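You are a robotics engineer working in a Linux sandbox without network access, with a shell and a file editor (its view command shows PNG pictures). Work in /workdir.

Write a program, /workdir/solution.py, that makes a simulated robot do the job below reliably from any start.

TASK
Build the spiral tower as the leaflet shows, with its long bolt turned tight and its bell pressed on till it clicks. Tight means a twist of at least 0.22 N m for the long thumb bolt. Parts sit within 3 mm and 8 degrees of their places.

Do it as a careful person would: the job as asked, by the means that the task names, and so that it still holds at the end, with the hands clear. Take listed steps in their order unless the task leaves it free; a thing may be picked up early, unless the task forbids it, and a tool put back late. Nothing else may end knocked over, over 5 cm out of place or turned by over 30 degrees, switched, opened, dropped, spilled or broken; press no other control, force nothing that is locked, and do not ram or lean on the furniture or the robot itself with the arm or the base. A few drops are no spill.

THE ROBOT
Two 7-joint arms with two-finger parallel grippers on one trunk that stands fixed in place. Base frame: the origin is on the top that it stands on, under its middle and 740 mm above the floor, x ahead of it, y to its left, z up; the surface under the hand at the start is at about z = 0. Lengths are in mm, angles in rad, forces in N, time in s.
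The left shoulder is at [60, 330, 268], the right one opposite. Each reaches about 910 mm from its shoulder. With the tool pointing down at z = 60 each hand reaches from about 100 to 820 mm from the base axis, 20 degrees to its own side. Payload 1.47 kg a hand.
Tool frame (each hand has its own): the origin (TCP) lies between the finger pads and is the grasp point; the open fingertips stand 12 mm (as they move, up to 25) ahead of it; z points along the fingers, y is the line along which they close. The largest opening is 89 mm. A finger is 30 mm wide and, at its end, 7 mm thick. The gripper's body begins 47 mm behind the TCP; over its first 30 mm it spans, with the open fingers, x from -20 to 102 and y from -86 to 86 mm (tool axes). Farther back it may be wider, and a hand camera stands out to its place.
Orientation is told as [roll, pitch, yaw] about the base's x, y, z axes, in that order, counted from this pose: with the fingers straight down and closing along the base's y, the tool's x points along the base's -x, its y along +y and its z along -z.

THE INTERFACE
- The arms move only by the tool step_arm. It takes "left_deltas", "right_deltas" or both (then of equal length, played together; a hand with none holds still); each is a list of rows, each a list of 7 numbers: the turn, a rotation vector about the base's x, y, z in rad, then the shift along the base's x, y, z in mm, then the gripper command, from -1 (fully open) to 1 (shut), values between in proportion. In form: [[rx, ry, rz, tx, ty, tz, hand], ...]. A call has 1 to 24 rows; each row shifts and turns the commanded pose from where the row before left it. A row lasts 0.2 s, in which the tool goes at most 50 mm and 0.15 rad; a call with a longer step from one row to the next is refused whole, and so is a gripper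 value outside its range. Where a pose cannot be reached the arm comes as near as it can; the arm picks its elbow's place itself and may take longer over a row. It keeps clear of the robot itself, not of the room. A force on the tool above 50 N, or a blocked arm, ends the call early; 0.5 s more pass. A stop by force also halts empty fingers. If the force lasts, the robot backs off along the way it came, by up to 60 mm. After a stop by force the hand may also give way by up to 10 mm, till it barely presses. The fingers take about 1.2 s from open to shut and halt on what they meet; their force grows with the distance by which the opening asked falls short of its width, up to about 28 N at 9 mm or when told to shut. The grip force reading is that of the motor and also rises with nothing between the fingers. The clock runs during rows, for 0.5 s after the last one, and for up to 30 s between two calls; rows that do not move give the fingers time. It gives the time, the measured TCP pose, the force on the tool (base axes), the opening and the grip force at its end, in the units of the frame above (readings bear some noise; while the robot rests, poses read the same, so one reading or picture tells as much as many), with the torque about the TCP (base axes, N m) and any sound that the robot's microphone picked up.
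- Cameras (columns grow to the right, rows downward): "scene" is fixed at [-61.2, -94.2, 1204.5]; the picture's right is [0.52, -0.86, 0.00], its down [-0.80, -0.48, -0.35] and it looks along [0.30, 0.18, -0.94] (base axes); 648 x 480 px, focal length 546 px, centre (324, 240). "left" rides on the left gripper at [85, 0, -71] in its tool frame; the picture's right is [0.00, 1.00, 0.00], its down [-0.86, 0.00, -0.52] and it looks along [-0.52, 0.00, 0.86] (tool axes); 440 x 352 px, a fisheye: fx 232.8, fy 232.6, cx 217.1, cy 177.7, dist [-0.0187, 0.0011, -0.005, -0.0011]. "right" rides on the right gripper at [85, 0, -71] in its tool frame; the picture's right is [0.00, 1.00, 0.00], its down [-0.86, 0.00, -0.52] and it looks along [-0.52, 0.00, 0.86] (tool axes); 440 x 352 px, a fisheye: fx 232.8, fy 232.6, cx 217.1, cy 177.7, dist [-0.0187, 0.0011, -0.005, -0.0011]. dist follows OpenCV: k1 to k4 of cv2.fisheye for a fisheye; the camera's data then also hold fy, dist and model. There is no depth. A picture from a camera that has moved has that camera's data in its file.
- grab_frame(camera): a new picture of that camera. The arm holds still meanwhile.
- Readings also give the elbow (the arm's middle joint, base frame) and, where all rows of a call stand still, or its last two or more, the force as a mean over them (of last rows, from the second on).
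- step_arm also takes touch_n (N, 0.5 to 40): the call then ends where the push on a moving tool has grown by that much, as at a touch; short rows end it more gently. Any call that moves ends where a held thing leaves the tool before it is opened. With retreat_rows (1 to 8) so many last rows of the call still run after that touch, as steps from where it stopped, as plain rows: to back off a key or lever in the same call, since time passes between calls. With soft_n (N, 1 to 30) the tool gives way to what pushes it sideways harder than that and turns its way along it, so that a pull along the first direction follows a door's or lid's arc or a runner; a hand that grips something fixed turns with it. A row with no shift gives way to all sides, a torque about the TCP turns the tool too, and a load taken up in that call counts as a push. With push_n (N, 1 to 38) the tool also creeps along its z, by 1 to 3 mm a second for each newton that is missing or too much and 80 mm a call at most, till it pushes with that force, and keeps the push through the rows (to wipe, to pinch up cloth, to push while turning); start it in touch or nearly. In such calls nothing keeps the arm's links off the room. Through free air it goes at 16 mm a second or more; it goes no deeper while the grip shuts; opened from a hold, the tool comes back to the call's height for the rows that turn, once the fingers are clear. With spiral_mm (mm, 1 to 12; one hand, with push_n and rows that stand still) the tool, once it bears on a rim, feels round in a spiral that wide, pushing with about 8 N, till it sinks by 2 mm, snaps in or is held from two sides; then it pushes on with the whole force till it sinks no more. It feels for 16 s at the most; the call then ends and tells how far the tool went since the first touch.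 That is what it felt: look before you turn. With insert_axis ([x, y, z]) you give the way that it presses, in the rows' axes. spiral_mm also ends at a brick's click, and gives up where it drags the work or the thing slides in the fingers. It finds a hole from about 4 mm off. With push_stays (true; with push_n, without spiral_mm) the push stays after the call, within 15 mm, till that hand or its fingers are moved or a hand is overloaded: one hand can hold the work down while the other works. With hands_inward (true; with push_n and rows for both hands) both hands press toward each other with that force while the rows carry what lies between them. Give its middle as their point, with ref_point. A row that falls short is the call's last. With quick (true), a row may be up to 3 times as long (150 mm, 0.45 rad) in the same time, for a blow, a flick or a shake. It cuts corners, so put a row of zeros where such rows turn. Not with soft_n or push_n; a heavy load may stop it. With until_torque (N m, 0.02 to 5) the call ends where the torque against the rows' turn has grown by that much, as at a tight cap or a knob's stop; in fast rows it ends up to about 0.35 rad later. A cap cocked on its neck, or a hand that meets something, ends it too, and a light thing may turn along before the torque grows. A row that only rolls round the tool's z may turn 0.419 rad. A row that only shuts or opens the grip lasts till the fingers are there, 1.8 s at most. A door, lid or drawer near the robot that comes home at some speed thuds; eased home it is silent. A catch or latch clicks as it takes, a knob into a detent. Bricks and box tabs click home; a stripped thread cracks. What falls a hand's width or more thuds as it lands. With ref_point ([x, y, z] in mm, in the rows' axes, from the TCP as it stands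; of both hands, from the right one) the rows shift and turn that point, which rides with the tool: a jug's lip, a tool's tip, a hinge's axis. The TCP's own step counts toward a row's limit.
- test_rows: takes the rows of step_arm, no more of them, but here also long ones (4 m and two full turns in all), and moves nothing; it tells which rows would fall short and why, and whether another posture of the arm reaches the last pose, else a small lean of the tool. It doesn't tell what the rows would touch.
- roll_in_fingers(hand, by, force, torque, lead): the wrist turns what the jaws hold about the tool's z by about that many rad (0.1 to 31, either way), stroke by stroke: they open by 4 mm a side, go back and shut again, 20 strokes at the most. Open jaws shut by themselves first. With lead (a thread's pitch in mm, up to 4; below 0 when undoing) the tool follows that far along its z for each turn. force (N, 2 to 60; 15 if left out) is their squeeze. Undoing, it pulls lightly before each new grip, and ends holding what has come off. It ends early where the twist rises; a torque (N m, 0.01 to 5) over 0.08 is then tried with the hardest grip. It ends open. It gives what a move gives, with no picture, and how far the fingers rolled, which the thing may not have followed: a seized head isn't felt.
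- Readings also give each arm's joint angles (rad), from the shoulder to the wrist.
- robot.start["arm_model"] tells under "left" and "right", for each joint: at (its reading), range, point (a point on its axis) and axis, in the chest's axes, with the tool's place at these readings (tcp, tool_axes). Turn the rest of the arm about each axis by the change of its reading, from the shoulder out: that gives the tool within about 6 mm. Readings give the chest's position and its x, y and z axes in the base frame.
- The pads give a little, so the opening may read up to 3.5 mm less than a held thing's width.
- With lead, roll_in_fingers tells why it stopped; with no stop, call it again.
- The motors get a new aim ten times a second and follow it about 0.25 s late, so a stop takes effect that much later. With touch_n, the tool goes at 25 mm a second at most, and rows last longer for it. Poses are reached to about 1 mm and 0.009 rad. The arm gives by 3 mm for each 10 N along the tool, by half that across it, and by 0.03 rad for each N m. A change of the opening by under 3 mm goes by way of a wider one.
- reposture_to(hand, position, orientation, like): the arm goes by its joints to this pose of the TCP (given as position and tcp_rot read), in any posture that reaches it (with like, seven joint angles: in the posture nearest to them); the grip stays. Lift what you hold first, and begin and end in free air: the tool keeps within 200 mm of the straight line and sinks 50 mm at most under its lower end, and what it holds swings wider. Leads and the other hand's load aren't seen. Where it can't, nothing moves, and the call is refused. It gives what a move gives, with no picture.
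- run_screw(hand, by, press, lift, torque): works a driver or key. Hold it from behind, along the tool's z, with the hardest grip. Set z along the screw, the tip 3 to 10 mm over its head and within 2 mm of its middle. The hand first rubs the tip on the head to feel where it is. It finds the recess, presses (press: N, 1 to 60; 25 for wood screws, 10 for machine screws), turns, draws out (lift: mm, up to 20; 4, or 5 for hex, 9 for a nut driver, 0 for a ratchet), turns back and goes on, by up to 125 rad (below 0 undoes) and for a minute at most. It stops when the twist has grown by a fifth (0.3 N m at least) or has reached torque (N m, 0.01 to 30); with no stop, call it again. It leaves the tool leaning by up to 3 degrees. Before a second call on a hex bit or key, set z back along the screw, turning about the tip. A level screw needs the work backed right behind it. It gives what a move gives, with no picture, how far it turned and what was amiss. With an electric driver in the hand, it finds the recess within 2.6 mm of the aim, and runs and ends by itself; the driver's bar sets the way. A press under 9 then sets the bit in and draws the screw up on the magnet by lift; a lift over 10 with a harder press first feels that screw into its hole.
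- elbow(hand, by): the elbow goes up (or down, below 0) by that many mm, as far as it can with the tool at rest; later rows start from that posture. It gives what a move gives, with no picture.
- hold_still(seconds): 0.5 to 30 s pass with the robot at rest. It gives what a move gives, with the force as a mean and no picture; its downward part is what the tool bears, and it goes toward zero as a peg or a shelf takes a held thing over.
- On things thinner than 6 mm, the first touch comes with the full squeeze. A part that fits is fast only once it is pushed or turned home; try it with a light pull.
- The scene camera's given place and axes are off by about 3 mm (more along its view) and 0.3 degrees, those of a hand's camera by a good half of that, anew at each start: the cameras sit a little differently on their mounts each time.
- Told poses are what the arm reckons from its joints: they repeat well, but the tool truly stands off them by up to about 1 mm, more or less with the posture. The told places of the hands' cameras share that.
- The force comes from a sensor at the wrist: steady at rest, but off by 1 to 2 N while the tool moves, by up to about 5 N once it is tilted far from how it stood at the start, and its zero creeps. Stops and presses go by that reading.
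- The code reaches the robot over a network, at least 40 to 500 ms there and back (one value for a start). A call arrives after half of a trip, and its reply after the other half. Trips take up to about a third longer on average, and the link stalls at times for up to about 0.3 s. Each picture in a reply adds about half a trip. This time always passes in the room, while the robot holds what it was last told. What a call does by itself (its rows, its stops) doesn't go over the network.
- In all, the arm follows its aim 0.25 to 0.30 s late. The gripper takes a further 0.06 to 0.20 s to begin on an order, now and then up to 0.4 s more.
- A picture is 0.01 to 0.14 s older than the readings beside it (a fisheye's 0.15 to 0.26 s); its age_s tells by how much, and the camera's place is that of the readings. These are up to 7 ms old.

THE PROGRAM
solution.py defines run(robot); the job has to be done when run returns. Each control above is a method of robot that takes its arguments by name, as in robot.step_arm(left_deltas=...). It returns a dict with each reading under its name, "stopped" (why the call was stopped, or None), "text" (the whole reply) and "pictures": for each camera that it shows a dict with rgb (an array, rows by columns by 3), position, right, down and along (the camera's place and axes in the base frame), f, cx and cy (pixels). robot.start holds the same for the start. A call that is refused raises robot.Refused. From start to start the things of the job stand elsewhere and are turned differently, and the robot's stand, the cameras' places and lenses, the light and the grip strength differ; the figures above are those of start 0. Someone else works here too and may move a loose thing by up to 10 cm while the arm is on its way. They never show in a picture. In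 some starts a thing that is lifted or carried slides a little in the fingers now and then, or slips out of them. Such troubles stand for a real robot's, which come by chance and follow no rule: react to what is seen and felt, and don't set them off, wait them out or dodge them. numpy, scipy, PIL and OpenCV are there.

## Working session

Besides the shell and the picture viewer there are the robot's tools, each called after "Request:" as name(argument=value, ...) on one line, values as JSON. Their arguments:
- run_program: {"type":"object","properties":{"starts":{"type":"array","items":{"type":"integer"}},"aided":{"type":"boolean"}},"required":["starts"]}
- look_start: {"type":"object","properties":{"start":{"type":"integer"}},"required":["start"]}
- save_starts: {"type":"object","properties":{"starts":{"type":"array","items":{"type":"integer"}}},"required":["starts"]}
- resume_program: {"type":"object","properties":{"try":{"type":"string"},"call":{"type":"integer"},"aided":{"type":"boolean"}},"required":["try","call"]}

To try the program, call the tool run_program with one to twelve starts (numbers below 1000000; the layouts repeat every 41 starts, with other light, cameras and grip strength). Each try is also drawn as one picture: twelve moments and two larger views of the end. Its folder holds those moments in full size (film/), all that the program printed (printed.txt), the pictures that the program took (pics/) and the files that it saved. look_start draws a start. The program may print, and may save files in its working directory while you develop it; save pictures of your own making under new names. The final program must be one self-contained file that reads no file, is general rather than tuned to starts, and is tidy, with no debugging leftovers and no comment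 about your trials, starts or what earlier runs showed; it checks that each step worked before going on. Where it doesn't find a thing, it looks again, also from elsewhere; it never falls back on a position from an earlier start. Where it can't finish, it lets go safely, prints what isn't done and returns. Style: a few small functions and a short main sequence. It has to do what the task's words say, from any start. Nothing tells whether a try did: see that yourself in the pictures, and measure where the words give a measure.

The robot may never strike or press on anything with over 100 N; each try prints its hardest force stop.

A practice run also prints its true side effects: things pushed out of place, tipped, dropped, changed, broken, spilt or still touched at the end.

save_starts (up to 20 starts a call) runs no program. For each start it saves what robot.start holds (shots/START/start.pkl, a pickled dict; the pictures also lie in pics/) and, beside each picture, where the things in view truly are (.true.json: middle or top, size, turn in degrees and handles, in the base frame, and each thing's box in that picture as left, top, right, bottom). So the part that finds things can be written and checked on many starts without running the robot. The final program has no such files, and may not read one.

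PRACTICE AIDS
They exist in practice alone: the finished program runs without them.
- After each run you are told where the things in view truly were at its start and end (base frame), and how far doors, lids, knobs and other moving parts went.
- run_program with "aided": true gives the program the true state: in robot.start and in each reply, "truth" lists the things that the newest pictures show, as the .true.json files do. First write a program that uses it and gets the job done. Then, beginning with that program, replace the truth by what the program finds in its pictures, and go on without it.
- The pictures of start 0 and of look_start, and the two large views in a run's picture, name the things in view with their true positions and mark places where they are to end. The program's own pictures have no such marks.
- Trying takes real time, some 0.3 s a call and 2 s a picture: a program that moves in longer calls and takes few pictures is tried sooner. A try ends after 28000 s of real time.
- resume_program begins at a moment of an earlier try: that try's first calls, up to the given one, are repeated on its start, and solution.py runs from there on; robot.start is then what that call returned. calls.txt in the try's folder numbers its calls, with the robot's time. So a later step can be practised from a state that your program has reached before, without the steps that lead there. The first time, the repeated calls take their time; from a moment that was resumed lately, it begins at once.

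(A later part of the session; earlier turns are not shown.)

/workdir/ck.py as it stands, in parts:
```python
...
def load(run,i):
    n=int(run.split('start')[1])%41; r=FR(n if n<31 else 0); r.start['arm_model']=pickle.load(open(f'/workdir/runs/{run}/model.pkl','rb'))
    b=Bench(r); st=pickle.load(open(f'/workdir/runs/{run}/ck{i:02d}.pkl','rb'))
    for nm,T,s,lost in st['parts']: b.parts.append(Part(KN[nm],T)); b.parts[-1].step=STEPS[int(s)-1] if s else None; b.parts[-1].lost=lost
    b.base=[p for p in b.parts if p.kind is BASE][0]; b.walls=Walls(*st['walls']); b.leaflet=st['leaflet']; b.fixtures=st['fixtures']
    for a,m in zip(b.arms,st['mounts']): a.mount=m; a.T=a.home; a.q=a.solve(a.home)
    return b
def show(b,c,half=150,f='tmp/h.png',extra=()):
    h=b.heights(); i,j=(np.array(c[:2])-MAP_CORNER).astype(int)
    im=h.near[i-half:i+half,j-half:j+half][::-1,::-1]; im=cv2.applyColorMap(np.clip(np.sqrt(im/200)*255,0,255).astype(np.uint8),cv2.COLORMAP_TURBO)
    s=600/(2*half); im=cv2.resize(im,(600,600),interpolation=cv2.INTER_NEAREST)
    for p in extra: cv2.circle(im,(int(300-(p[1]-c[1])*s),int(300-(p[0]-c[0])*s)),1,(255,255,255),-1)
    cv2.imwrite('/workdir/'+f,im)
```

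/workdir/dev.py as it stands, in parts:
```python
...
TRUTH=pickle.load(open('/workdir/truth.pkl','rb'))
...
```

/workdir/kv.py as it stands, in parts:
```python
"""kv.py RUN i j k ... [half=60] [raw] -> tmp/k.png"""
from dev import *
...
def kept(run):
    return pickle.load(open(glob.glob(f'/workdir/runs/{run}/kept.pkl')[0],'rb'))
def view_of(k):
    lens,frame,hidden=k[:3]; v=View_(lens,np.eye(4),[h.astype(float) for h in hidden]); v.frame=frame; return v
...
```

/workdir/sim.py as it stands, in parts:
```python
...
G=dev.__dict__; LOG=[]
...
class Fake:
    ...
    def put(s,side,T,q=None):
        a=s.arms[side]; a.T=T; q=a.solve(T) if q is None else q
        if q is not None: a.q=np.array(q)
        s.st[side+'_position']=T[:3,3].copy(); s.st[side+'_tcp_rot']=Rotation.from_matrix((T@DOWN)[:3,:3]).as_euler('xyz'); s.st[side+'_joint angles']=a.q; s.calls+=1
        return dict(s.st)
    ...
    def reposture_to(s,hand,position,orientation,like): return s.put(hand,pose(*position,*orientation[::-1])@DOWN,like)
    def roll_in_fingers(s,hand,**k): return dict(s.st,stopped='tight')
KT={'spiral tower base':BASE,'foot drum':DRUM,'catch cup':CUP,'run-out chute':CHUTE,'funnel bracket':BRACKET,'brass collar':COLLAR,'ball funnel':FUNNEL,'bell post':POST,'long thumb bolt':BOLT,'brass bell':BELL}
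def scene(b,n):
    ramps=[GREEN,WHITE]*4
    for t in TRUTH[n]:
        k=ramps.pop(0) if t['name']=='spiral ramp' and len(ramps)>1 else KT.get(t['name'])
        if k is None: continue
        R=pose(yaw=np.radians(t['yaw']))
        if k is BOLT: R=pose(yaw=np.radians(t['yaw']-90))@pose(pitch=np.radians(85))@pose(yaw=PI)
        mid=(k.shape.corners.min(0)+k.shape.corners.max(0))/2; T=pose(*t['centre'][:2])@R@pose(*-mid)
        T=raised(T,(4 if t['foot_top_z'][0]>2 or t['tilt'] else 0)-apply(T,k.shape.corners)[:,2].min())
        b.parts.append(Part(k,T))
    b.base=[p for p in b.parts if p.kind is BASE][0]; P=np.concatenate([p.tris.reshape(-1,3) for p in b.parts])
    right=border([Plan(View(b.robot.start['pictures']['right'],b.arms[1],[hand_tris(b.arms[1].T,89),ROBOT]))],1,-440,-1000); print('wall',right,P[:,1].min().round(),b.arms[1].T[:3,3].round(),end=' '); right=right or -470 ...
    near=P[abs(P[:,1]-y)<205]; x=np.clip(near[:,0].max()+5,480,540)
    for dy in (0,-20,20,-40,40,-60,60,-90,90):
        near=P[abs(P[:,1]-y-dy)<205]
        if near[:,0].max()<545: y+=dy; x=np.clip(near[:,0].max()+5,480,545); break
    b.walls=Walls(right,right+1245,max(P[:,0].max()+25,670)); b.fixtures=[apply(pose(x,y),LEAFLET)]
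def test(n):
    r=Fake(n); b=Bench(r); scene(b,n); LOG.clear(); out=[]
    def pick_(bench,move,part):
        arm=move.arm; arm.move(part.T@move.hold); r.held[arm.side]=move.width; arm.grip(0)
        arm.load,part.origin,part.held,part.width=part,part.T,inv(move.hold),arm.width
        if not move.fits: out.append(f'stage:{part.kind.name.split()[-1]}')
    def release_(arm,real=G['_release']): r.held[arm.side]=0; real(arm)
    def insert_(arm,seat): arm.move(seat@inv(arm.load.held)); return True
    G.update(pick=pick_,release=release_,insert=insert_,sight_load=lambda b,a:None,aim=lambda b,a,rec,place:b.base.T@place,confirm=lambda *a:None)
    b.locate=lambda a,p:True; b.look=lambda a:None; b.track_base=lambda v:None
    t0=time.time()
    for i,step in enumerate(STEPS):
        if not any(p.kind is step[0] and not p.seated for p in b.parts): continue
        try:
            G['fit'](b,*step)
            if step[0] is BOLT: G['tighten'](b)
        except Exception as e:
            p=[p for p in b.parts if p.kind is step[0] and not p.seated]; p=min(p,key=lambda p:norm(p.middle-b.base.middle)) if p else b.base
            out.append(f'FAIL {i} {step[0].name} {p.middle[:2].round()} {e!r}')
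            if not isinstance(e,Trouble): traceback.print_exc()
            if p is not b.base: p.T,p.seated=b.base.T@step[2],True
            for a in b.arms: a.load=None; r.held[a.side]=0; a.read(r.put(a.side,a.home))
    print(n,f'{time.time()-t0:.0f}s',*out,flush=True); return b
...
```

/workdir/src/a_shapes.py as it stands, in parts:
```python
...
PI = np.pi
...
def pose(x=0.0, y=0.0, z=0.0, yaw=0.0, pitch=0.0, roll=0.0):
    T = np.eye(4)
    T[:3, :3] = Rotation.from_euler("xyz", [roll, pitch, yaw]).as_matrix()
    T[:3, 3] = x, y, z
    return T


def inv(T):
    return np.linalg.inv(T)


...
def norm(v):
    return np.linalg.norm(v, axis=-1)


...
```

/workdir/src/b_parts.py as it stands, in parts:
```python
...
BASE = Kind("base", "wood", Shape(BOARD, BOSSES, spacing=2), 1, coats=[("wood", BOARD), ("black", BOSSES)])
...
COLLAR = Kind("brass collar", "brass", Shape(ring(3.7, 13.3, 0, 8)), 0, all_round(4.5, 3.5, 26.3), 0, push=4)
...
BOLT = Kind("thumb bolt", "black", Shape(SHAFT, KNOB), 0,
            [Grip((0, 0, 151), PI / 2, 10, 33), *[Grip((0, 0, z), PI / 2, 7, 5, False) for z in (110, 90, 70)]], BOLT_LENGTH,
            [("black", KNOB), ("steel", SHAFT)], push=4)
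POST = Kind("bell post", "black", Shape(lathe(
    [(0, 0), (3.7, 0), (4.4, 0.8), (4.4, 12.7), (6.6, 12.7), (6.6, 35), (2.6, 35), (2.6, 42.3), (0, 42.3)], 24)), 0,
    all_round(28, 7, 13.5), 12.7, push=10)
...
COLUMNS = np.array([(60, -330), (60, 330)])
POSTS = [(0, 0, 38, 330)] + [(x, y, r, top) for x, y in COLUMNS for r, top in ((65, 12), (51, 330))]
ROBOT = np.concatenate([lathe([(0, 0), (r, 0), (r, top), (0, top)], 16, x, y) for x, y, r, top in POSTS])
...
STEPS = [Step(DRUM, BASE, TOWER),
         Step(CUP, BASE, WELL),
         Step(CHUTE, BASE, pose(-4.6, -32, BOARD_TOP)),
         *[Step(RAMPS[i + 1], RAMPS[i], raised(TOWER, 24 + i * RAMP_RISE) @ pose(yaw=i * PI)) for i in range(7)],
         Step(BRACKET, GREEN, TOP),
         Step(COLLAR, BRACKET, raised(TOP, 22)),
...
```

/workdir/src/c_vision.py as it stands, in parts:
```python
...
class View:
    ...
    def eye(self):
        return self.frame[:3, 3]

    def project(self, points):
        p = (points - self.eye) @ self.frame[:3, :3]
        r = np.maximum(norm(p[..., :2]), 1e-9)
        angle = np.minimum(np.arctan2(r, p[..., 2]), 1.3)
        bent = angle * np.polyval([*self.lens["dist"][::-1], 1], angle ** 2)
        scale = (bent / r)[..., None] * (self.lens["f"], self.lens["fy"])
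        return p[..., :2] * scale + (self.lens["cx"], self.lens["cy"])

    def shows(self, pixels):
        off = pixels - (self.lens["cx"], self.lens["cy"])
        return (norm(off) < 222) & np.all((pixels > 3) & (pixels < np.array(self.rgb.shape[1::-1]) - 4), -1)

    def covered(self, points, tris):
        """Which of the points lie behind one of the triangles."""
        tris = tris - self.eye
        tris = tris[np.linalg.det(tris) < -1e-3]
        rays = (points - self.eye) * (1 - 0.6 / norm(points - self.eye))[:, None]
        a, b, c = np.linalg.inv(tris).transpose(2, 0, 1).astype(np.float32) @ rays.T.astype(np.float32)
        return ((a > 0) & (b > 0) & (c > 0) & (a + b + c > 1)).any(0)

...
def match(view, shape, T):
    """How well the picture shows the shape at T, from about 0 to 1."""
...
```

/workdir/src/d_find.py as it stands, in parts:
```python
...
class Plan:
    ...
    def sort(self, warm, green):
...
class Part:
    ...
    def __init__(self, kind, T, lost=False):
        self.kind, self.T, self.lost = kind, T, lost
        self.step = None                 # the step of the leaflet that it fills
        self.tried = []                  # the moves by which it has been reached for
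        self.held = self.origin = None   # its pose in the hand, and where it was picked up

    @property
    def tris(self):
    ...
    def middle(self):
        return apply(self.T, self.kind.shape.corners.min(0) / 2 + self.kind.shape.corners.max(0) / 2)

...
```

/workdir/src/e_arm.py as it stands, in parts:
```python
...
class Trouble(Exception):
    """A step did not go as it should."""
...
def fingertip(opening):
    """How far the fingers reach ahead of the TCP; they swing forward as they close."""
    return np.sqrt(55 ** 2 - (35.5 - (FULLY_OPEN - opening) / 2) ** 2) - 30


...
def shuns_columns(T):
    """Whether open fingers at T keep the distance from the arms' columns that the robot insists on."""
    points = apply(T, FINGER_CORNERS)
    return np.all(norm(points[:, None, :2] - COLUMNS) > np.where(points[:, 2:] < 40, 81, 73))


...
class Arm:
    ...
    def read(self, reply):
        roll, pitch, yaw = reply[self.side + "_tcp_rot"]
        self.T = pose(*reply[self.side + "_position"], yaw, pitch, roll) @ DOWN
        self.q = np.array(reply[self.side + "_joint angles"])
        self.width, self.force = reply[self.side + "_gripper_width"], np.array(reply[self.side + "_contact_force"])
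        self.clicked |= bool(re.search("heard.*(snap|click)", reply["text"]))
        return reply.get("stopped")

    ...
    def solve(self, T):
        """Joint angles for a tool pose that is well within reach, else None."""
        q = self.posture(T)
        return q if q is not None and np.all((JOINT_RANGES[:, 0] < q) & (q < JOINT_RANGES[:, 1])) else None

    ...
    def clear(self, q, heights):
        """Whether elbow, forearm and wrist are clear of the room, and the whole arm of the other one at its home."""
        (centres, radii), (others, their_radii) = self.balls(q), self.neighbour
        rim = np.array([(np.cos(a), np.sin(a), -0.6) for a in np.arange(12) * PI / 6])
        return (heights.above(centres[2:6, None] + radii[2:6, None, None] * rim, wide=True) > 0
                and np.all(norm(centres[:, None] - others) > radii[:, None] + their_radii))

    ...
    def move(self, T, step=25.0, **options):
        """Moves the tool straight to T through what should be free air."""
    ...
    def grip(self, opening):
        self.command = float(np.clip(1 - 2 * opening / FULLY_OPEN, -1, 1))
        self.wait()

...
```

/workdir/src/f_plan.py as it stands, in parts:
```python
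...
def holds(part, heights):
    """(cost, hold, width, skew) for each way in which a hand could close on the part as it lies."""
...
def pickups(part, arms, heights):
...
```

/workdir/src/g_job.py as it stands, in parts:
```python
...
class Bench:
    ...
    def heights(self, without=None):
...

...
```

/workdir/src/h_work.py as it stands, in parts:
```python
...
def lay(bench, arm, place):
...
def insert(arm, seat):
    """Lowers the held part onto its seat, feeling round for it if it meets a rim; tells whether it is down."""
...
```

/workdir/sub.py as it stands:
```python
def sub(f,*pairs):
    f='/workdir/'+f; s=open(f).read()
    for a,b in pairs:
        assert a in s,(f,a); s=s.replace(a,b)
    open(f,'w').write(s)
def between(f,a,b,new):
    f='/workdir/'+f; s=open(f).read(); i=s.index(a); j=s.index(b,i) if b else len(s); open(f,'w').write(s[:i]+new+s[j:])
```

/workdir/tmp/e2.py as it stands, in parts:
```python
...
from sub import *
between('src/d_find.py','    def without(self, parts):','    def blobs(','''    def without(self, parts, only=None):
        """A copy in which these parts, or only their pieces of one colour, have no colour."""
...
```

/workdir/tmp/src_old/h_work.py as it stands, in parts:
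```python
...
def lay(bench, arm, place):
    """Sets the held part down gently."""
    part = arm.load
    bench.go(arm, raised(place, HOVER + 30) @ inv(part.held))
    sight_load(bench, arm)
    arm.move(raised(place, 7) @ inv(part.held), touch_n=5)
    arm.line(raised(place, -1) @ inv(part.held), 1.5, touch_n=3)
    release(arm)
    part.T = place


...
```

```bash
        for side in (0, 5, -5, 9, -9, 12, -12) if tilt < 1 and abs(slopes[1]) < 0.45 else ():
            T = part.T @ turn @ pose(side, 0, grip.depth - fingertip(grip.width))
            hold = inv(part.T) @ raised(T, max(0, 0.2 - heights.under_hand(T, grip.width)))
            if bite(grip, hold) > 4:
                cost = 2 * tilt + 10 / bite(grip, hold) + abs(side) / 40 + (not grip.fits) * (0.5 + 9 / grip.width)
                options.append((cost, hold, grip.width, skew(part.kind, turn) if grip.fits else np.inf))
        if options:
            yield min(options, key=lambda option: option[0])


def strain(arm, T):
    """How awkward a pose is for the arm."""
    q = arm.solve(T)
    return max(0, abs(q[6]) - 2.2) + 2 * max(0, 1.1 - q[3], q[3] - 2.9) + abs(q[4]) / 2 + abs(q[0]) / 4


def pickups(part, arms, heights):
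    """The moves that pick the part up, best first; those like one that has been tried come later."""
    options = []
    for (cost, hold, *rest), arm in itertools.product(holds(part, heights), arms):
        T = part.T @ hold
        if arm.reaches(T, heights, LOOK_HEIGHT):
            away = twist_between(arm.T, raised(T, LOOK_HEIGHT))
            cost += strain(arm, T) + min(norm(away[:3]) / 60 + 2 * norm(away[3:]), 0.7)
            cost += sum(0.3 + 0.6 * near(hold, old.hold, 15, 0.6) + near(hold, old.hold, 6, 0.15)
                        for old in part.tried if old.arm is arm)
            options.append(Move(cost, arm, hold, *rest))
    return sorted(options, key=lambda move: move.cost)


def cheapest(moves):
    return min(filter(None, moves), key=lambda move: move.cost, default=None)


def first(options):
    return next(filter(None, options), None)


def delivery(move, goal, heights, rise):
    """The move, completed by a goal, or None if its hand cannot let go there."""
    arm, T = move.arm, goal @ move.hold
    if not arm.reaches(T, heights, rise):
        return None
    room = heights.under_hand(T, move.width)
    turn = abs(arm.solve(T)[6] - arm.q[6]) / 8 if arm.load else 0
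    return move._replace(cost=move.cost + strain(arm, T) + turn + max(0, 1 - room / 8) / 2, goal=goal) if room > 0 else None


def seating(kind, moves, seat, heights, slack=np.inf):
    """The best of the moves that take the part straight to its seat, in any turn that suits it; or None."""
    count, best = kind.turns or 24, None
    for move in moves:
        if move.skew <= slack and (best is None or move.cost < best.cost):
            best = cheapest([best] + [delivery(move, seat @ pose(yaw=2 * PI * i / count), heights, kind.socket + HOVER)
                                      for i in range(count)])
    return best and best._replace(seats=True)


def free_places(part, rest, heights):
    """The resting pose, moved to bare level patches and turned; those nearest to the arms' best reach first."""
    rest = pose(*-apply(rest, part.kind.shape.corners.mean(0))[:2]) @ rest
    points = apply(rest, part.kind.shape.points[::2])
    spots = itertools.product(range(212, 521, 28), range(-560, 561, 28))
    for x, y in sorted(spots, key=lambda spot: norm(spot - part.middle[:2]) + 2 * abs(spot[0] - 370) + abs(spot[1])):
        for yaw in np.arange(8) * PI / 4 + heading(part.T @ inv(rest)):
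            floor = heights.at(apply(pose(x, y, 0, yaw), points), wide=True)
            if floor.max() < TRAY_FLOOR + 0.1 and np.ptp(floor) < 0.1:
                yield pose(x, y, floor[0], yaw) @ rest


def layings(part, moves, rest, heights):
    """For one free place after the other, the best of the moves that let the part go there in this pose."""
    moves = [move for move in moves if apply(rest @ move.hold, hand_points(round(move.width), PLAY)[1])[:, 2].min() > 4]
    for place in itertools.islice(free_places(part, rest, heights), 640 * bool(moves)):
        move = cheapest(delivery(move, place, heights, HOVER + 30) for move in moves[:40])
        if move:
            yield move


def tipping(part, moves, heights):
    """A move that lets the part go as near to its usual pose as the hand allows, so that it tips over into it."""
    for tilt, move in itertools.product((0, 0.25, -0.25, 0.6, -0.6, 1, -1), moves[:30]):
        rest = resting_poses(part.kind)[0]
        rest = grounded(part.kind, nudged(rest, np.r_[0, 0, 0, tilt * (rest @ move.hold)[:3, 1]]), 30 * tilt ** 2)
        done = first(layings(part, [move], rest, heights))
        if done:
            return done
    return None


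def next_move(part, seat, arms, heights, cleared):
    """The move that takes the part to its seat, else one that makes that easier; cleared is the map without it."""
    kind, usual, moves = part.kind, resting_poses(part.kind)[0], pickups(part, arms, heights)

    def after(move):
        return Part(kind, move.goal), pickups(Part(kind, move.goal), arms, cleared)

    for slack in (0.12, 0.65):
        stagings = itertools.islice(layings(part, moves, usual, cleared), 48)
        best = (seating(kind, moves, seat, cleared, slack)
                or first(move for move in stagings if seating(kind, after(move)[1], seat, cleared, slack)))
        if best:
            return best
    if lies_as_usual(kind, part.T):
        return None
    shifts = list(itertools.islice(layings(part, moves, grounded(kind, part.T), cleared), 12))
    return (first(move for move in shifts if first(layings(*after(move), usual, cleared)))
            or tipping(part, moves, cleared) or first(shifts))
E
python - <<'E'
import sys; sys.path.insert(0,'/workdir')
from sub import *
between('src/g_job.py','    def built(self):','    def look(self, arm):','''    def built(self):
        return [part for part in self.parts if part.step]

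    def go(self, arm, goal):
        """Sends the other arm home and this one to a pose."""
        for mover, T in [(other, other.home) for other in self.arms if other is not arm] + [(arm, goal)]:
            if not near(mover.T, T, 8, 0.1):
                mover.go(T, self.heights(without=mover.load))

''')
between('src/g_job.py','    def overview(','    def map_room(','''    def view_from(self, station, turns, arms=None):
        """A view down a station's z, with the camera in the first of these turns that a hand manages; or None."""
        heights = self.heights()
        for turn, arm in itertools.product(turns, arms or sorted(self.arms, key=lambda a: norm(a.shoulder - station[:3, 3]))):
            T = station @ pose(yaw=-arm.outward * turn, pitch=0.54) @ DOWN @ pose(*-CAMERA)
            if arm.reaches(T, heights) and heights.under_hand(T, FULLY_OPEN) > 35:
                with contextlib.suppress(NoWay):
                    self.go(arm, T)
                    arm.grip(FULLY_OPEN)
                    return self.look(arm)
        return None

    def sweep(self, x, height):
        """Views along the whole table; both hands look at its middle, where their fingers hide something."""
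        left, right = self.arms
        rows = self.walls.right + np.linspace(170, 1070, 6)
        places = [(y, right) for y in rows[rows < 90]] + [(y, left) for y in rows[rows > -180][::-1]]
        views = [self.view_from(pose(x, y, height), (1.57, 2.4, PI, -2.4, -1.57), [arm]) for y, arm in places]
        return list(filter(None, views))

    def outlooks(self, point):
        """One set of views after the other: from above a point, then of the whole table from new places."""
        station = pose(np.clip(point[0], 200, 520), max(point[1], self.walls.right + 130), 310)
        for turns in (1.57, 2.4, PI, 0.8), (-1.57, -2.4, -0.8):
            yield list(filter(None, [self.view_from(station, turns)]))
        for x, height in (290, 270), (470, 330), (380, 340):
            yield self.sweep(x, height)

    def surround(self, point):
        """Close views of a point from up to three sides."""
        heights = self.heights()

        def view_from_side(bearing):
            stations = [pose(*point, bearing + aside, slant) @ pose(z=distance) for aside in (0, 0.6, -0.6)
                        for slant, distance in ((0.55, 200), (0.3, 260), (0.8, 260))]
            return first(self.view_from(station, (PI, 2.4, -2.4)) for station in stations
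                         if heights.above(np.linspace(station[:3, 3], point, 40)[:32]) > 0)

        return list(itertools.islice(filter(None, map(view_from_side, np.array([1, 2, 3, 0]) * PI / 2)), 3))

    def survey(self):
        """Finds the walls, the leaflet, the trays and all the parts, and calibrates both hand cameras."""
        right, self.parts = self.arms[1], []
        start = View(self.robot.start["pictures"]["right"], right, [hand_tris(right.T, right.width), ROBOT])
        self.walls = self.walls._replace(right=border([Plan(start)], 1, -440, -1000) or min(-470, right.T[1, 3] - 100))
        views = self.sweep(380, 340)
        self.map_room(views)
        self.parts = [self.base] = self.identify([BASE], views)
        if self.base.lost:
            self.refind_base()
        for arm in self.arms:
            self.calibrate(arm)
        for view in views:
            view.frame = view.told @ view.arm.mount
        for tray in spot([Plan(view) for view in views], [TRAY, TRAY], [], self.heights()):
            T = refine(views, TRAY.shape, pose(*tray.T[:2, 3], 0, wrap(4 * heading(tray.T)) / 4), [5, 5, 0.1, 1e-3, 1e-3, 0.05])
            self.fixtures += [apply(T, TRAY.shape.tris)] + [apply(T, HOLDERS)] * int(T[1, 3] < self.base.T[1, 3])
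            note("tray", T[:2, 3], heading(T))  # DEV
        self.parts = self.parts + self.identify(KINDS[1:], views)
        for part in self.parts:
            if part.lost:
                self.refind(part)

    def identify(self, kinds, views):
        """A part for each of these kinds; one that the views do not show counts as lost."""
        parts, missing = spot([Plan(view) for view in views], kinds, self.parts, self.heights()), list(kinds)
        for part in parts:
            missing.remove(part.kind)
        return parts + [Part(kind, pose(350), lost=True) for kind in missing]

''')
between('src/g_job.py','    def refind(',None,'''    def refind(self, part, seat=None):
        """Finds a part anew that is not where it was; if it was lost above its seat, looks there first."""
        known, heights = [other for other in self.parts if not other.lost], self.heights()
        hunches = [Part(part.kind, seat)] if seat is not None and norm((seat - part.T)[:2, 3]) < 30 else []
        sighted = (rough for views in self.outlooks(part.middle)
                   for rough in spot([Plan(view) for view in views], [part.kind] * 2, known, heights, fallen=True))
        found = first(self.examine(rough, known, heights) for rough in itertools.chain(hunches, sighted))
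        if not found:
            raise Trouble("the " + part.kind.name + " is not to be found")
        part.T, part.lost = unspun(part.kind, found.T), False

    def examine(self, rough, known, heights):
        """The part as close views from all round show it, or None if they do not bear it out."""
        kind, views = rough.kind, [self.toward(rough, view) for view in self.surround(rough.middle)]
        seeds = [rough] + [part for view in views
                           for _, part in Plan(view).without(known, kind.colour).sightings(kind, heights, True)
                           if norm(part.middle - rough.middle) < 60]

        def possible(T):
            return not any(other.kind.shape is kind.shape and near(other.T, T, 7, 0.4) for other in known)

        T = best_fit(views, kind.shape, [T for seed in seeds for T in (seed.T, seed.turned_round())], possible)
        for view in views: note("examine", kind.name, len(seeds), match(view, kind.shape, T), len(view.edges(kind.shape, T)), Part(kind, T).middle, T[:3, 2], keep=(view, kind.name, T))  # DEV
        scores = sorted(match(view, kind.shape, T) for view in views)
        return Part(kind, T) if views and possible(T) and np.mean(scores[-2:]) > 0.38 else None

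    def refind_base(self):
        """Finds the base anew; with parts on it, which hide its bosses, it is taken not to have turned right round."""
        loose = [part for part in self.parts if not (part.lost or part.step)]
        found = first(first(spot([Plan(view) for view in views], [BASE], loose, self.heights()))
                      for views in self.outlooks(self.base.middle))
        if not found:
            raise Trouble("the base is not to be found")
        backward = self.built() and not near(found.T, self.base.T, np.inf, PI / 2)
        self.move_base(found.turned_round() if backward else found.T)
        self.base.lost = False

    def move_base(self, T):
        shift = T @ inv(self.base.T)
        for part in [self.base, *self.built()]:
            part.T = shift @ part.T

    def track_base(self, view):
        """Follows the base, which gives a little when parts are pushed onto it."""
        view = self.toward(self.base, view)
        if len(view.edges(BASE.shape, self.base.T)) < 60:
            return
        T = refine([view], BASE.shape, shuffle(view, BASE.shape, self.base.T, 7, 0.03), [3, 3, 0.05, 1e-3, 1e-3, 0.05])
        note("base", match(view, BASE.shape, T), len(view.edges(BASE.shape, T)), twist_between(self.base.T, T)[[0, 1, 5]] * [1, 1, 57])  # DEV
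        if match(view, BASE.shape, T) < 0.35:
            self.base.lost = True
            raise Trouble("the base has moved")
        self.move_base(T)

    def locate(self, arm, part, span):
        """Fits a loose part's pose to a close view, level on its floor if it seems so; tells how well it matches."""
        view, kind, floor = self.toward(part, self.look(arm)), part.kind, self.heights(without=part).floor(part.middle)
        guesses = [grounded(kind, part.T, floor), part.T]
        if part.T[2, 2] > 0.98:
            guesses[:1] = [pose(*part.T[:2, 3], floor, heading(part.T) + turn) for turn in (0, PI)[:1 + (kind is CHUTE)]]
        options = []
        for rank, guess in enumerate(guesses):
            flat = polish(view, kind, guess, span)
            free = refine([view], kind.shape, flat, [3, 3, 2.5, 0.06, 0.06, 0.1], (6, 5, 4, 4, 3, 3, 2, 2))
            options += [(match(view, kind.shape, T) - doubt - 0.015 * rank, T) for T, doubt in ((flat, 0), (free, 0.05))]
        score, T = max(options, key=lambda option: option[0])
        note("locate", kind.name, np.array([o[0] for o in options]), T[:3, 3], twist_between(part.T, T), keep=(view, kind.name, T))  # DEV
        part.T = unspun(kind, T)
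        return score
''')
sub('src/g_job.py',('''        return Heights([ROBOT, *self.fixtures, *[part.tris for part in self.parts if part is not without]], self.walls)''',
'''        parts = [part.tris for part in self.parts if part is not without and (part is self.base or not part.lost)]
        return Heights([ROBOT, *self.fixtures, *parts], self.walls)'''))
sub('src/c_vision.py',('def best_fit(views, shape, poses):\n    """The free pose that','def best_fit(views, shape, poses, possible):\n    """The possible pose that'),
('''        best = sorted(best + [(evidence(views, shape, T), T) for T in fits], key=lambda fit: -fit[0])[:keep]
''','''        best += [(evidence(views, shape, T) if possible(T) else -np.inf, T) for T in fits]
        best = sorted(best, key=lambda fit: -fit[0])[:keep]
'''))
E
cat > src/h_work.py <<'E'


# ---------------------------------------------------------------- handling parts

def fetch(bench, part, place):
    """Takes the part into a grip in which it can be seated, laying it down elsewhere first if need be."""
    seen = False
    for _ in range(14):
        if part.lost:
            bench.refind(part, bench.base.T @ place)
        move = next_move(part, bench.base.T @ place, bench.arms, bench.heights(), bench.heights(without=part))
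        if move is None:
            part.lost = True
            raise Trouble("no grip suits the " + part.kind.name)
        note("plan", move.arm.side, move.cost, move.seats, move.width, move.hold[:3, 3], move.hold[:3, 2], move.goal[:3, 3], move.goal[2, 2])  # DEV
        above = raised(part.T @ move.hold, LOOK_HEIGHT)
        if not seen or not near(move.arm.T, above, 15, 0.25):
            seen = approach(bench, move.arm, above, part)
            continue
        pick(bench, move, part)
        if move.seats:
            return move
        lay(bench, move.arm, move.goal)
        seen = False
    raise Trouble("could not get hold of the " + part.kind.name)


def approach(bench, arm, above, part):
    """Brings the open hand above a part; tells whether it got there and saw the part."""
    try:
        bench.go(arm, above)
    except NoWay:
        return False
    arm.grip(FULLY_OPEN)
    part.lost = bench.locate(arm, part, 7) < 0.36
    return not part.lost


def pick(bench, move, part):
    """Closes the hand on a part and measures how it lies in the fingers."""
    arm, T, before = move.arm, part.T @ move.hold, part.T
    part.tried.append(move)
    arm.grip(move.width + PLAY)
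    arm.move(raised(T, 50))
    stopped = arm.line(raised(T, 14), touch_n=8)
    if not stopped:
        arm.settle(raised(T, 14))
        stopped = arm.line(T, 2, touch_n=8)
    note("down", stopped and stopped[:50], twist_between(T, arm.T), arm.force)  # DEV
    if arm.T[2, 3] > T[2, 3] + 3.5:
        part.lost = True
        raise Trouble("the fingers met something at the " + part.kind.name)
    arm.grip(0)
    note("gripped", arm.width)  # DEV
    score = bench.locate(arm, part, 3)
    if abs(arm.width - move.width) > min(5, 0.6 * move.width) or score < 0.25:
        part.lost = True
        raise Trouble("the fingers missed the " + part.kind.name)
    if part.T[:3, 0] @ before[:3, 0] < 0:
        raise Trouble("the " + part.kind.name + " lies the other way round")
    arm.load, part.origin = part, part.T
    part.held, part.width, part.look = inv(arm.T) @ part.T, arm.width, score


def sight_load(bench, arm):
    """Takes a picture and corrects how the part lies in the fingers; gives the view, and whether it has slid."""
    part, shape, view = arm.load, arm.load.kind.shape, bench.look(arm)
    if abs(arm.width - part.width) > min(5, 0.6 * part.width):
        raise Trouble("the " + part.kind.name + " has slipped")
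    expected = arm.T @ part.held
    doubt = [3, 3, 0.7, 0.02, 0.02, 0.1] if part.kind is BOLT else [0.4, 0.4, 2, 0.02, 0.02, 0.03]
    part.T = refine([view], shape, expected, doubt, (6, 5, 4, 3, 2, 2, 2))
    note("in hand", arm.width, match(view, shape, part.T), twist_between(expected, part.T), keep=(view, part.kind.name, part.T))  # DEV
    if match(view, shape, part.T) < 0.8 * part.look:
        pads = arm.T @ pose(z=fingertip(arm.width) - 5, roll=PI / 2)
        slid = refine([view], shape, shuffle(view, shape, expected, 10, 0.65, pads), doubt)
        note("slid", match(view, shape, slid), twist_between(part.held, inv(arm.T) @ slid), keep=(view, part.kind.name, slid))  # DEV
        if match(view, shape, slid) > match(view, shape, part.T) + 0.08:
            part.T = slid
    part.held = inv(arm.T) @ part.T
    return view, not near(expected, part.T, 15 if part.kind is BOLT else 4, 0.12)


def release(arm):
    """Takes the push off the held part and lets it go."""
    part, arm.load = arm.load, None
    part.T = arm.T @ part.held
    if arm.force[2] > 4:
        arm.rows([[0, 0, 0.33 * arm.force[2], 0, 0, 0]])
    arm.grip(arm.width + PLAY + 2)
    arm.move(raised(arm.T, 35))


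def lay(bench, arm, place):
    """Sets the held part down gently; one that may not have come to rest in that pose counts as lost."""
    part = arm.load
    bench.go(arm, raised(place, HOVER + 30) @ inv(part.held))
    if sight_load(bench, arm)[1]:
        raise Trouble("the " + part.kind.name + " has slid in the fingers")
    goal = place @ inv(part.held)
    stopped = arm.line(raised(goal, 8), touch_n=5) or arm.line(raised(goal, -1), 1.5, touch_n=3)
    note("lay", stopped and stopped[:50], twist_between(goal, arm.T))  # DEV
    part.lost = arm.T[2, 3] > goal[2, 3] + 6 or not lies_as_usual(part.kind, place)
    release(arm)
    part.T, part.tried = place, part.tried[:-1]


def put_back(bench, arm):
    """Lays the held part on a free place; failing that, straight below the hand."""
    part = arm.load
    with contextlib.suppress(NoWay):
        if abs(arm.width - part.width) < 5:
            move = tipping(part, [Move(0, arm, inv(part.held), arm.width)], bench.heights(without=part))
            part.tried.append(move or part.tried[-1])
            return lay(bench, arm, move.goal if move else part.origin)
    arm.line(raised(arm.T, 15 - arm.T[2, 3]), touch_n=5)
    part.lost = True
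    return release(arm)


# ---------------------------------------------------------------- building

def aim(bench, arm, receiver, place):
    """The seat's pose, from a view that shows the held part, the base and the part that receives it."""
    view, slid = sight_load(bench, arm)
    if slid:
        raise Trouble("the " + arm.load.kind.name + " has slid in the fingers")
    bench.track_base(view)
    view = bench.toward(receiver, view)
    T = refine([view], receiver.kind.shape, receiver.T, [1, 1, 0.05, 1e-3, 1e-3, 0.015], (3, 3, 2, 2, 2))
    note("aim", match(view, receiver.kind.shape, T), len(view.edges(receiver.kind.shape, T)), twist_between(receiver.T, T)[[0, 1, 5]] * [1, 1, 57], keep=(view, receiver.kind.name, T))  # DEV
    seat = T @ inv(receiver.T) @ bench.base.T @ place
    return seat @ pose(yaw=heading(inv(T) @ receiver.T) / 2)   # half way back to true, so that play does not add up


def insert(arm, seat):
    """Lowers the held part onto its seat, feeling round for it if it meets a rim; tells whether it is down."""
    part, kind = arm.load, arm.load.kind
    goal, slack, arm.clicked = seat @ inv(part.held), 12 if kind is BOLT else 2, False
    arm.settle(raised(goal, kind.socket + 3), part.held[:3, 3])
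    stopped = arm.line(raised(goal, kind.socket - 14 if kind is BOLT else -kind.push / 2), 1.5, touch_n=kind.push)
    if kind is BOLT and not stopped:
        stopped = arm.line(goal, 3, touch_n=kind.push)
    left = twist_between(seat, arm.T @ part.held)
    note("insert", stopped and stopped[:60], left, arm.force)  # DEV
    if not (arm.clicked if kind is BELL else left[2] <= slack) and kind is not BOLT and arm.width > part.width - 5:
        arm.rows([np.zeros(6)] * 2, push_n=kind.push + 3, spiral_mm=3, insert_axis=[0, 0, -1])
        left = twist_between(seat, arm.T @ part.held)
        note("spiral", left)  # DEV
    return arm.clicked if kind is BELL else left[2] <= slack


def shows_seated(bench, view, part, place, slack):
    """Whether a view shows the part on its seat, no higher than the slack allows."""
    bench.track_base(view)
    view, seat, shape = bench.toward(part, view), bench.base.T @ place, part.kind.shape
    turns = np.arange(6) * PI / 18 if part.kind is BOLT else [0]
    fits = [refine([view], shape, raised(seat, height) @ pose(yaw=turn), [0.7, 0.7, 2, 0.02, 0.02, 0.04])
            for height in (0, 5, 10) for turn in turns]
    T = max(fits, key=lambda T: match(view, shape, T) - 0.004 * (T - seat)[2, 3])
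    note("after", np.array([match(view, shape, T) for T in fits[:3]]), match(view, shape, T), twist_between(seat, T), keep=(view, part.kind.name, T))  # DEV
    return match(view, shape, T) > 0.3 and (T - seat)[2, 3] < slack and norm((T - seat)[:2, 3]) < 3


def is_seated(bench, arm, part, place, slack=3):
    """Looks whether the part is on its seat: from where the hand is and, in doubt, from other sides."""
    if shows_seated(bench, bench.look(arm), part, place, slack):
        return True
    verdicts = [shows_seated(bench, view, part, place, slack) for view in bench.surround(part.middle)]
    return 2 * sum(verdicts) > len(verdicts)


def fit(bench, step):
    """Fetches a part for a step of the leaflet and seats it."""
    kind = step.kind
    receiver = max((p for p in [bench.base, *bench.built()] if p.kind is step.onto), key=lambda p: p.T[2, 3])
    part = min((p for p in bench.parts if p.kind is kind and not p.step),
               key=lambda p: (not (p.lost or p.tried), norm(p.middle - bench.base.middle)))
    move = fetch(bench, part, step.place)
    move = seating(kind, [move._replace(hold=inv(part.held))], bench.base.T @ step.place, bench.heights(without=part)) or move
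    arm, place = move.arm, inv(bench.base.T) @ move.goal
    for _ in range(3):
        bench.go(arm, raised(bench.base.T @ place, kind.socket + HOVER) @ inv(part.held))
        seat = aim(bench, arm, receiver, place)
        if insert(arm, seat):
            break
        arm.move(raised(seat, kind.socket + HOVER) @ inv(part.held))
    else:
        raise Trouble("the " + kind.name + " does not go in")
    release(arm)
    part.lost = not is_seated(bench, arm, part, place, 14 if kind is BOLT else 3)
    if part.lost:
        raise Trouble("the " + kind.name + " does not sit on its seat")
    part.T, part.step = bench.base.T @ place, step


def tighten(bench):
    """Takes the bolt's knob from above and turns it down until the twist is well over what the task asks."""
    bolt = next(part for part in bench.built() if part.kind is BOLT)
    heights, knob = bench.heights(), pose(z=154 + fingertip(33))
    grips = [(arm, bolt.T @ knob @ pose(yaw=i * PI / 6) @ DOWN) for arm in bench.arms for i in range(12)]
    grips = [(arm, T) for arm, T in grips if arm.reaches(T, heights, 45)]
    if not grips:
        raise Trouble("the bolt's knob is out of reach")
    arm, T = min(grips, key=lambda grip: strain(*grip) + abs(grip[0].solve(grip[1])[6]))
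    on_bolt = inv(bolt.T) @ T
    bench.go(arm, raised(T, 45))
    arm.grip(50)
    bench.track_base(bench.look(arm))
    arm.move(bolt.T @ on_bolt, touch_n=8)
    stopped = first(arm.read(bench.robot.roll_in_fingers(hand=arm.side, by=25, force=15, torque=0.32, lead=1.0))
                    for _ in range(4))
    note("roll", stopped, arm.T[:3, 3])  # DEV
    arm.grip(50)
    arm.move(raised(arm.T, 45))
    if "torque asked" not in str(stopped) or not is_seated(bench, arm, bolt, bolt.step.place, 4):
        raise Trouble("the bolt is not down and tight")


def recover(bench):
    """Notes a part that has dropped, puts back one that is still held, and frees the fingers."""
    for arm in bench.arms:
        if arm.load:
            arm.wait(6)
        if arm.load and arm.width < 2:
            arm.load.T, arm.load.lost, arm.load = arm.T @ arm.load.held, True, None
        if arm.load:
            put_back(bench, arm)
        elif arm.command > 0.99:
            arm.grip(arm.width + PLAY)
    if bench.base and bench.base.lost:
        bench.refind_base()


def attempt(bench, action, *arguments):
    """Does a step, recovering and trying again where it goes wrong."""
    for arm in bench.arms:
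        arm.barred = []
    for tries_left in range(9, -1, -1):
        try:
            recover(bench)
            return action(bench, *arguments)
        except Trouble as trouble:
            note("TROUBLE", trouble)  # DEV
            if not tries_left:
                raise


def withdraw(bench):
    """Lets go of what is still held and takes the hands out of the way."""
    with contextlib.suppress(Trouble):
        attempt(bench, lambda _: None)
    for arm in bench.arms:
        with contextlib.suppress(Trouble):
            arm.go(arm.home, bench.heights())


def run(robot):
    bench = Bench(robot)
    try:
        attempt(bench, Bench.survey)
        for step in STEPS:
            attempt(bench, fit, step)
            if step.kind is BOLT:
                attempt(bench, tighten)
    except Trouble as trouble:
        missing = [step.kind.name for step in STEPS if not any(part.step is step for part in bench.parts)]
        print(f"Not done, because {trouble}. Still to be fitted: {', '.join(missing)}.")
    withdraw(bench)
E
python - <<'E'
import sys; sys.path.insert(0,'/workdir')
from sub import *
sub('harness.py',('p.T, p.seated, p.lost) for p in b.parts]','p.T, [s is p.step for s in STEPS].index(True) + 1 if p.step else 0, p.lost) for p in b.parts]'),
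('b.parts[-1].seated = s;','b.parts[-1].step = STEPS[s - 1] if s else None;'),
('[(fit, *s)]','[(fit, s)]'),('t[1].name if','t[1].kind.name if'),
("not p.seated and (p.lost or p.failed or hasattr(p, 'held'))","not p.step and (p.lost or p.tried)"),
("b.overview(np.clip(p.middle[0], 230, 480) + dx, p.middle[1] + dy, 290, turns=(t, 2.4, -2.4, 1.57, -1.57))","b.view_from(pose(np.clip(p.middle[0], 230, 480) + dx, p.middle[1] + dy, 290), (t, 2.4, -2.4, 1.57, -1.57))"),
("        for a in b.arms: b.go(a, a.home)\n","        withdraw(b)\n"))
sub('ck.py',('b.parts[-1].seated=s;','b.parts[-1].step=STEPS[int(s)-1] if s else None;'))
E
./build.sh dev; python lint.py u
```

```text
unused: ['RAMPS', 'run']
```

```bash
cd /workdir; python - <<'E'
import sys; sys.path.insert(0,'/workdir')
from sub import *
sub('src/h_work.py',
('pose(z=154 + fingertip(33))','pose(z=150 + fingertip(33))'),
('    part.T, part.tried = place, part.tried[:-1]\n','    part.T = place\n'),
('            part.tried.append(move or part.tried[-1])\n',''),
('''        lay(bench, move.arm, move.goal)
        seen = False''','''        lay(bench, move.arm, move.goal)
        part.tried, seen = part.tried[:-1], False'''),
('''    if slid:
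        raise Trouble("the " + arm.load''','''    if slid or match(view, arm.load.kind.shape, arm.load.T) < 0.2:
        raise Trouble("the " + arm.load'''),
('part.look','part.clarity'))
sub('src/d_find.py',('''        self.held = self.origin = None   # its pose in the hand, and where it was picked up
''','''        self.held = self.origin = None   # its pose in the hand, and where it was picked up
        self.width = self.clarity = 0.0  # the hand's opening, and how well it matched its picture then
'''))
between('sim.py','def test(n):',None,'''def test(n,ckp=None):
    r=Fake(n if not ckp else int(n.split('start')[1])%41); b=Bench(r); LOG.clear(); out=[]
    if ckp:
        import ck; o=ck.load(n,0); b.parts,b.base,b.walls,b.fixtures=o.parts,o.base,o.walls,o.fixtures
    else: scene(b,n)
    def pick_(bench,move,part):
        arm=move.arm; arm.move(part.T@move.hold); r.held[arm.side]=move.width; arm.grip(0); part.tried.append(move)
        arm.load,part.origin,part.held,part.width=part,part.T,inv(move.hold),arm.width
        tilt=np.degrees(np.arccos(-arm.T[2,2].clip(-1,1)))
        if not move.seats or (tilt>5 and part.kind is not BOLT): out.append(f'{"" if move.seats else "~"}{part.kind.name.split()[-1]}{move.width:.0f}/{tilt:.0f}')
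    def release_(arm,real=G['_release']): r.held[arm.side]=0; real(arm)
    def insert_(arm,seat): arm.move(seat@inv(arm.load.held)); return True
    G.update(pick=pick_,release=release_,insert=insert_,sight_load=lambda b,a:(None,False),aim=lambda b,a,rec,place:b.base.T@place,is_seated=lambda *a:True)
    b.locate=lambda a,p,s:1; b.look=lambda a:None; b.track_base=lambda v:None
    t0=time.time()
    for i,step in enumerate(STEPS):
        if not any(p.kind is step[0] and not p.step for p in b.parts): continue
        try:
            for a in b.arms: a.barred=[]
            G['fit'](b,step)
            if step[0] is BOLT: G['tighten'](b)
            if any(a.barred for a in b.arms): out.append('BARRED%d'%i)
        except Exception as e:
            p=[p for p in b.parts if p.kind is step[0] and not p.step]; p=min(p,key=lambda p:norm(p.middle-b.base.middle)) if p else b.base
            out.append(f'FAIL {i} {step[0].name} {p.middle[:2].round()} {e!r}')
            if not isinstance(e,Trouble): traceback.print_exc()
            if p is not b.base: p.T,p.step,p.lost=b.base.T@step[2],step,False
            for a in b.arms: a.load=None; r.held[a.side]=0; a.read(r.put(a.side,a.home))
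    print(n,f'{time.time()-t0:.0f}s',*out,flush=True); return b
G['_release']=G['release']
if __name__=='__main__':
    for n in sys.argv[1:] or map(str,range(31)): test(int(n)) if n.isdigit() else test(n,True)
''')
sub('sim.py',("stopped='tight'","stopped='torque asked'"),("print('wall',right,P[:,1].min().round(),b.arms[1].T[:3,3].round(),end=' '); ",""))
E
export OMP_NUM_THREADS=1; (timeout 550 python sim.py 017_start0 017_start3 017_start8 017_start17 > tmp/o1.txt 2>&1 &  timeout 550 python sim.py 017_start1 017_start5 017_start7 017_start9 > tmp/o2.txt 2>&1; wait); cat tmp/o1.txt tmp/o2.txt | cut -c1-400
```

```text
017_start0 33s ~cup68/35 ~ramp73/25 ~ramp73/25 ~bolt33/20 ~bell12/15
017_start3 29s ~drum40/35 ~cup68/0 ~ramp24/0 ~post14/0
017_start8 125s ~drum40/35 ~cup68/15 ~chute65/0 ~ramp73/15 ~collar26/15 ~bolt33/0 funnel48/15 ~bell12/15
017_start17 20s ~ramp73/35 ~bracket34/25 ~bolt33/0
017_start1 20s ~chute21/45 ~bracket34/15
017_start5 28s ~drum40/25 ~cup68/0 ~chute21/15 ~collar26/15 ~bolt33/0
017_start7 28s ~ramp24/0 ~bolt33/0 ~bell12/25
017_start9 33s ~cup68/15 ~ramp24/25 ~bracket34/15 ~collar26/25 ~bolt33/0 ~bell12/15
```

```bash
cd /workdir; cat > tmp/s6.py <<'E'
import sys; sys.path.insert(0,'/workdir')
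from kv import *
c=[]
for run in ['017_start17','017_start8','017_start3','017_start5','017_start9','017_start7']:
    for i,k in enumerate(kept(run)):
        v=view_of(k); P=np.array([[0,0,0],[0,0,300.]]); px=v.project(P)
        if v.shows(px).all() and not v.covered(P,v.hidden[0]).any(): c.append((np.degrees(np.arctan2(v.eye[1],v.eye[0])),run,i,v,norm(px[0]-px[1])))
print(len(c),[(int(a),r[4:],i,int(l)) for a,r,i,v,l in sorted(c,key=lambda x:x[0])][::max(1,len(c)//10)])
c.sort(key=lambda x:x[0]); ims=[]
for a,r,i,v,l in [c[0],c[len(c)//2],c[-1]]:
    im=cv2.resize(vlib.gam(np.ascontiguousarray(v.lens['rgb'][...,::-1]),.75),None,fx=1.5,fy=1.5)
    for z in (0,100,200,300,400):
        for t in np.linspace(0,2*PI,30): cv2.circle(im,tuple(int(x*1.5) for x in v.project(np.array([38*np.cos(t),38*np.sin(t),z]))),1,(255,0,255),-1)
    cv2.putText(im,f'{a:.0f}',(5,15),0,.6,(0,255,255)); ims.append(im)
cv2.imwrite('tmp/k.png',np.hstack(ims))
E
OMP_NUM_THREADS=1 python tmp/s6.py
```

```text
2 [(-30, 'start8', 80, 178), (-30, 'start8', 81, 178)]
```

View /workdir/tmp/k.png

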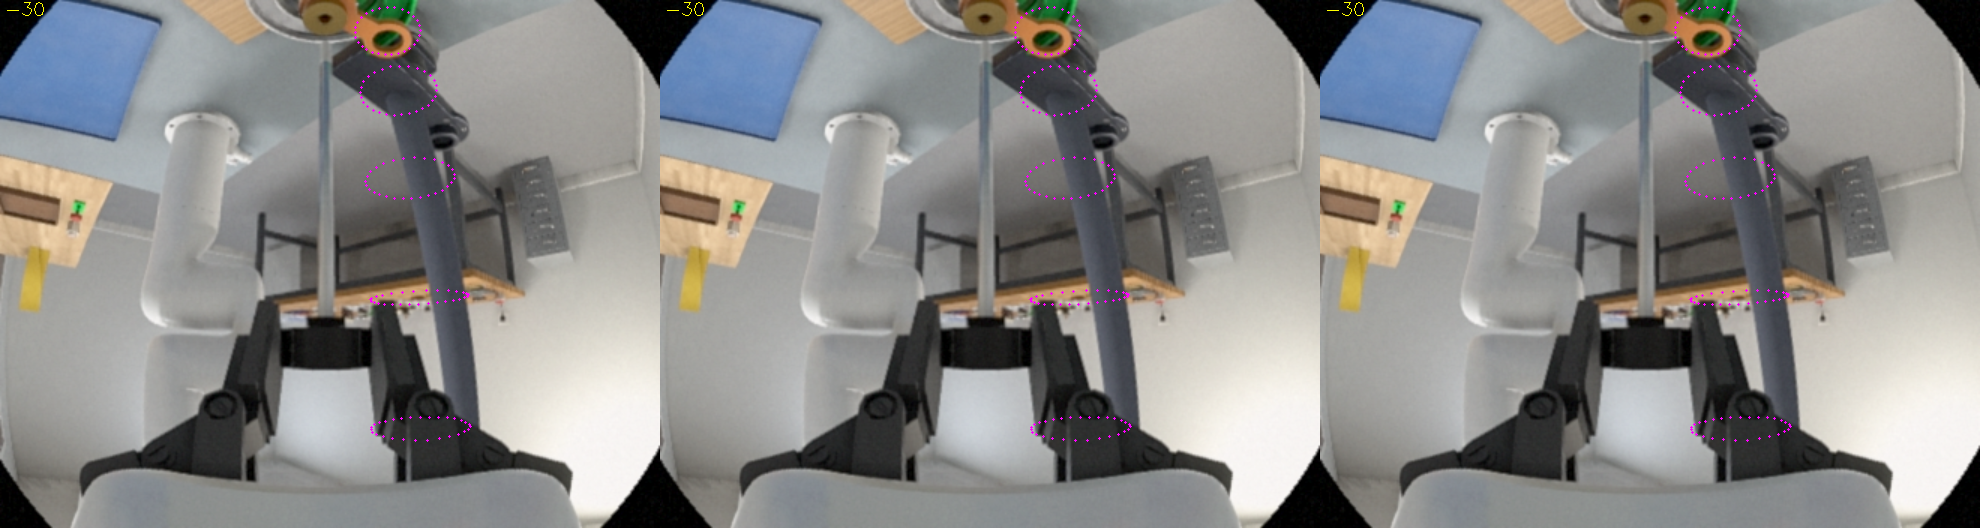

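```bash
cd /workdir; sed -i 's/^POSTS = \[(0, 0, 38, 330)\]/POSTS = [(0, 0, 48, 125), (-4, -6, 20, 600)]/' src/b_parts.py; export OMP_NUM_THREADS=1; (timeout 570 python sim.py 017_start8 $(seq 0 2 30) > tmp/o1.txt 2>&1 &  timeout 570 python sim.py $(seq 1 2 29) > tmp/o2.txt 2>&1; wait); cat tmp/o1.txt tmp/o2.txt | sed -E 's/ ~[a-z]+[0-9]+\/(0|15|20|25)\b//g' | cut -c1-260
```

```text
017_start8 33s ~drum40/35
0 27s ~cup68/35 ~bolt33/30
2 17s
4 25s ~ramp73/35
6 19s ~collar26/35
8 49s ~drum40/45 FAIL 11 brass collar [ 251. -415.] Trouble('no grip suits the brass collar')
10 19s
12 22s
14 27s ~bolt33/30
16 28s
18 34s ~drum40/45 FAIL 11 brass collar [ 629. -491.] Trouble('no grip suits the brass collar')
20 75s ~bolt33/10
22 32s BARRED1 ~collar26/35
24 36s BARRED1
26 63s BARRED1 BARRED10 ~bolt33/30
28 19s FAIL 12 thumb bolt [ 182. -323.] Trouble('no grip suits the thumb bolt') FAIL 13 bell post [  91. -240.] Trouble('no grip suits the bell post')
30 37s BARRED1 ~ramp24/35 ~collar26/35
1 23s BARRED10
3 23s ~drum40/35
5 25s
7 20s ~bolt33/10
9 27s
11 19s
13 27s ~cup68/35 FAIL 12 thumb bolt [ 136. -156.] NoWay('there is no clear way')
15 21s BARRED10
17 22s ~ramp24/35
19 20s
21 22s ~bolt33/30
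23 40s BARRED2
25 35s ~post14/55 BARRED13
27 24s
29 45s BARRED10
```

```bash
cd /workdir; cat > tmp/s7.py <<'E'
import sys; sys.path.insert(0,'/workdir')
from sim import *
import ck
ims=[]
for n,kind in ((8,COLLAR),(18,COLLAR),(28,BOLT),(28,POST),(13,BOLT)):
    b=Bench(Fake(n)); scene(b,n); order=[s.kind for s in STEPS]
    b.parts=[p for p in b.parts if p.kind is BASE or order.index(p.kind)>=order.index(kind)]
    p=[p for p in b.parts if p.kind is kind][0]; H=b.heights(); hs=list(holds(p,H)); pk=pickups(p,b.arms,H)
    print(n,kind.name,p.T[:3,3],p.T[:3,2],b.walls,'holds',len(hs),'solve',[sum(a.solve(p.T@h[1]) is not None for h in hs) for a in b.arms],'shun',sum(shuns_columns(p.T@h[1]) for h in hs),'pickups',len(pk),[ (t['name'],t['centre'],t['foot_top_z']) for t in TRUTH[n] if kind.name in t['name']])
    ck.show(b,p.middle); ims.append(cv2.resize(cv2.imread('tmp/h.png'),(300,300)))
cv2.imwrite('tmp/h.png',np.hstack(ims))
E
OMP_NUM_THREADS=1 python tmp/s7.py
```

```text
8 brass collar [ 251. -415.    4.] [0. 0. 1.] Walls(right=np.float64(-628.0), left=np.float64(617.0), front=670) holds 178 solve [31, 63] shun 178 pickups 79 [('brass collar', [251.0, -415.0, 8.0], [4.0, 12.0])]
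18 brass collar [ 629. -491.    0.] [0. 0. 1.] Walls(right=np.float64(-678.0), left=np.float64(567.0), front=670) holds 12 solve [0, 2] shun 12 pickups 2 [('brass collar', [629.0, -491.0, 4.0], [0.0, 8.0])]
28 thumb bolt [ 157.68 -248.15    6.69] [ 0.31 -0.95  0.09] Walls(right=np.float64(-476.0), left=np.float64(769.0), front=670) holds 8 solve [1, 0] shun 2 pickups 0 [('long thumb bolt', [182.0, -323.0, 14.0], [-2.0, 30.0])]
28 bell post [  91. -240.    0.] [0. 0. 1.] Walls(right=np.float64(-476.0), left=np.float64(769.0), front=670) holds 42 solve [18, 15] shun 3 pickups 0 [('bell post', [91.0, -240.0, 22.0], [0.0, 43.0])]
13 thumb bolt [ 214.4  -149.14    6.69] [-0.99 -0.09  0.09] Walls(right=np.float64(-528.0), left=np.float64(717.0), front=670) holds 76 solve [76, 15] shun 76 pickups 59 [('long thumb bolt', [136.0, -156.0, 9.0], [-12.0, 31.0])]
```

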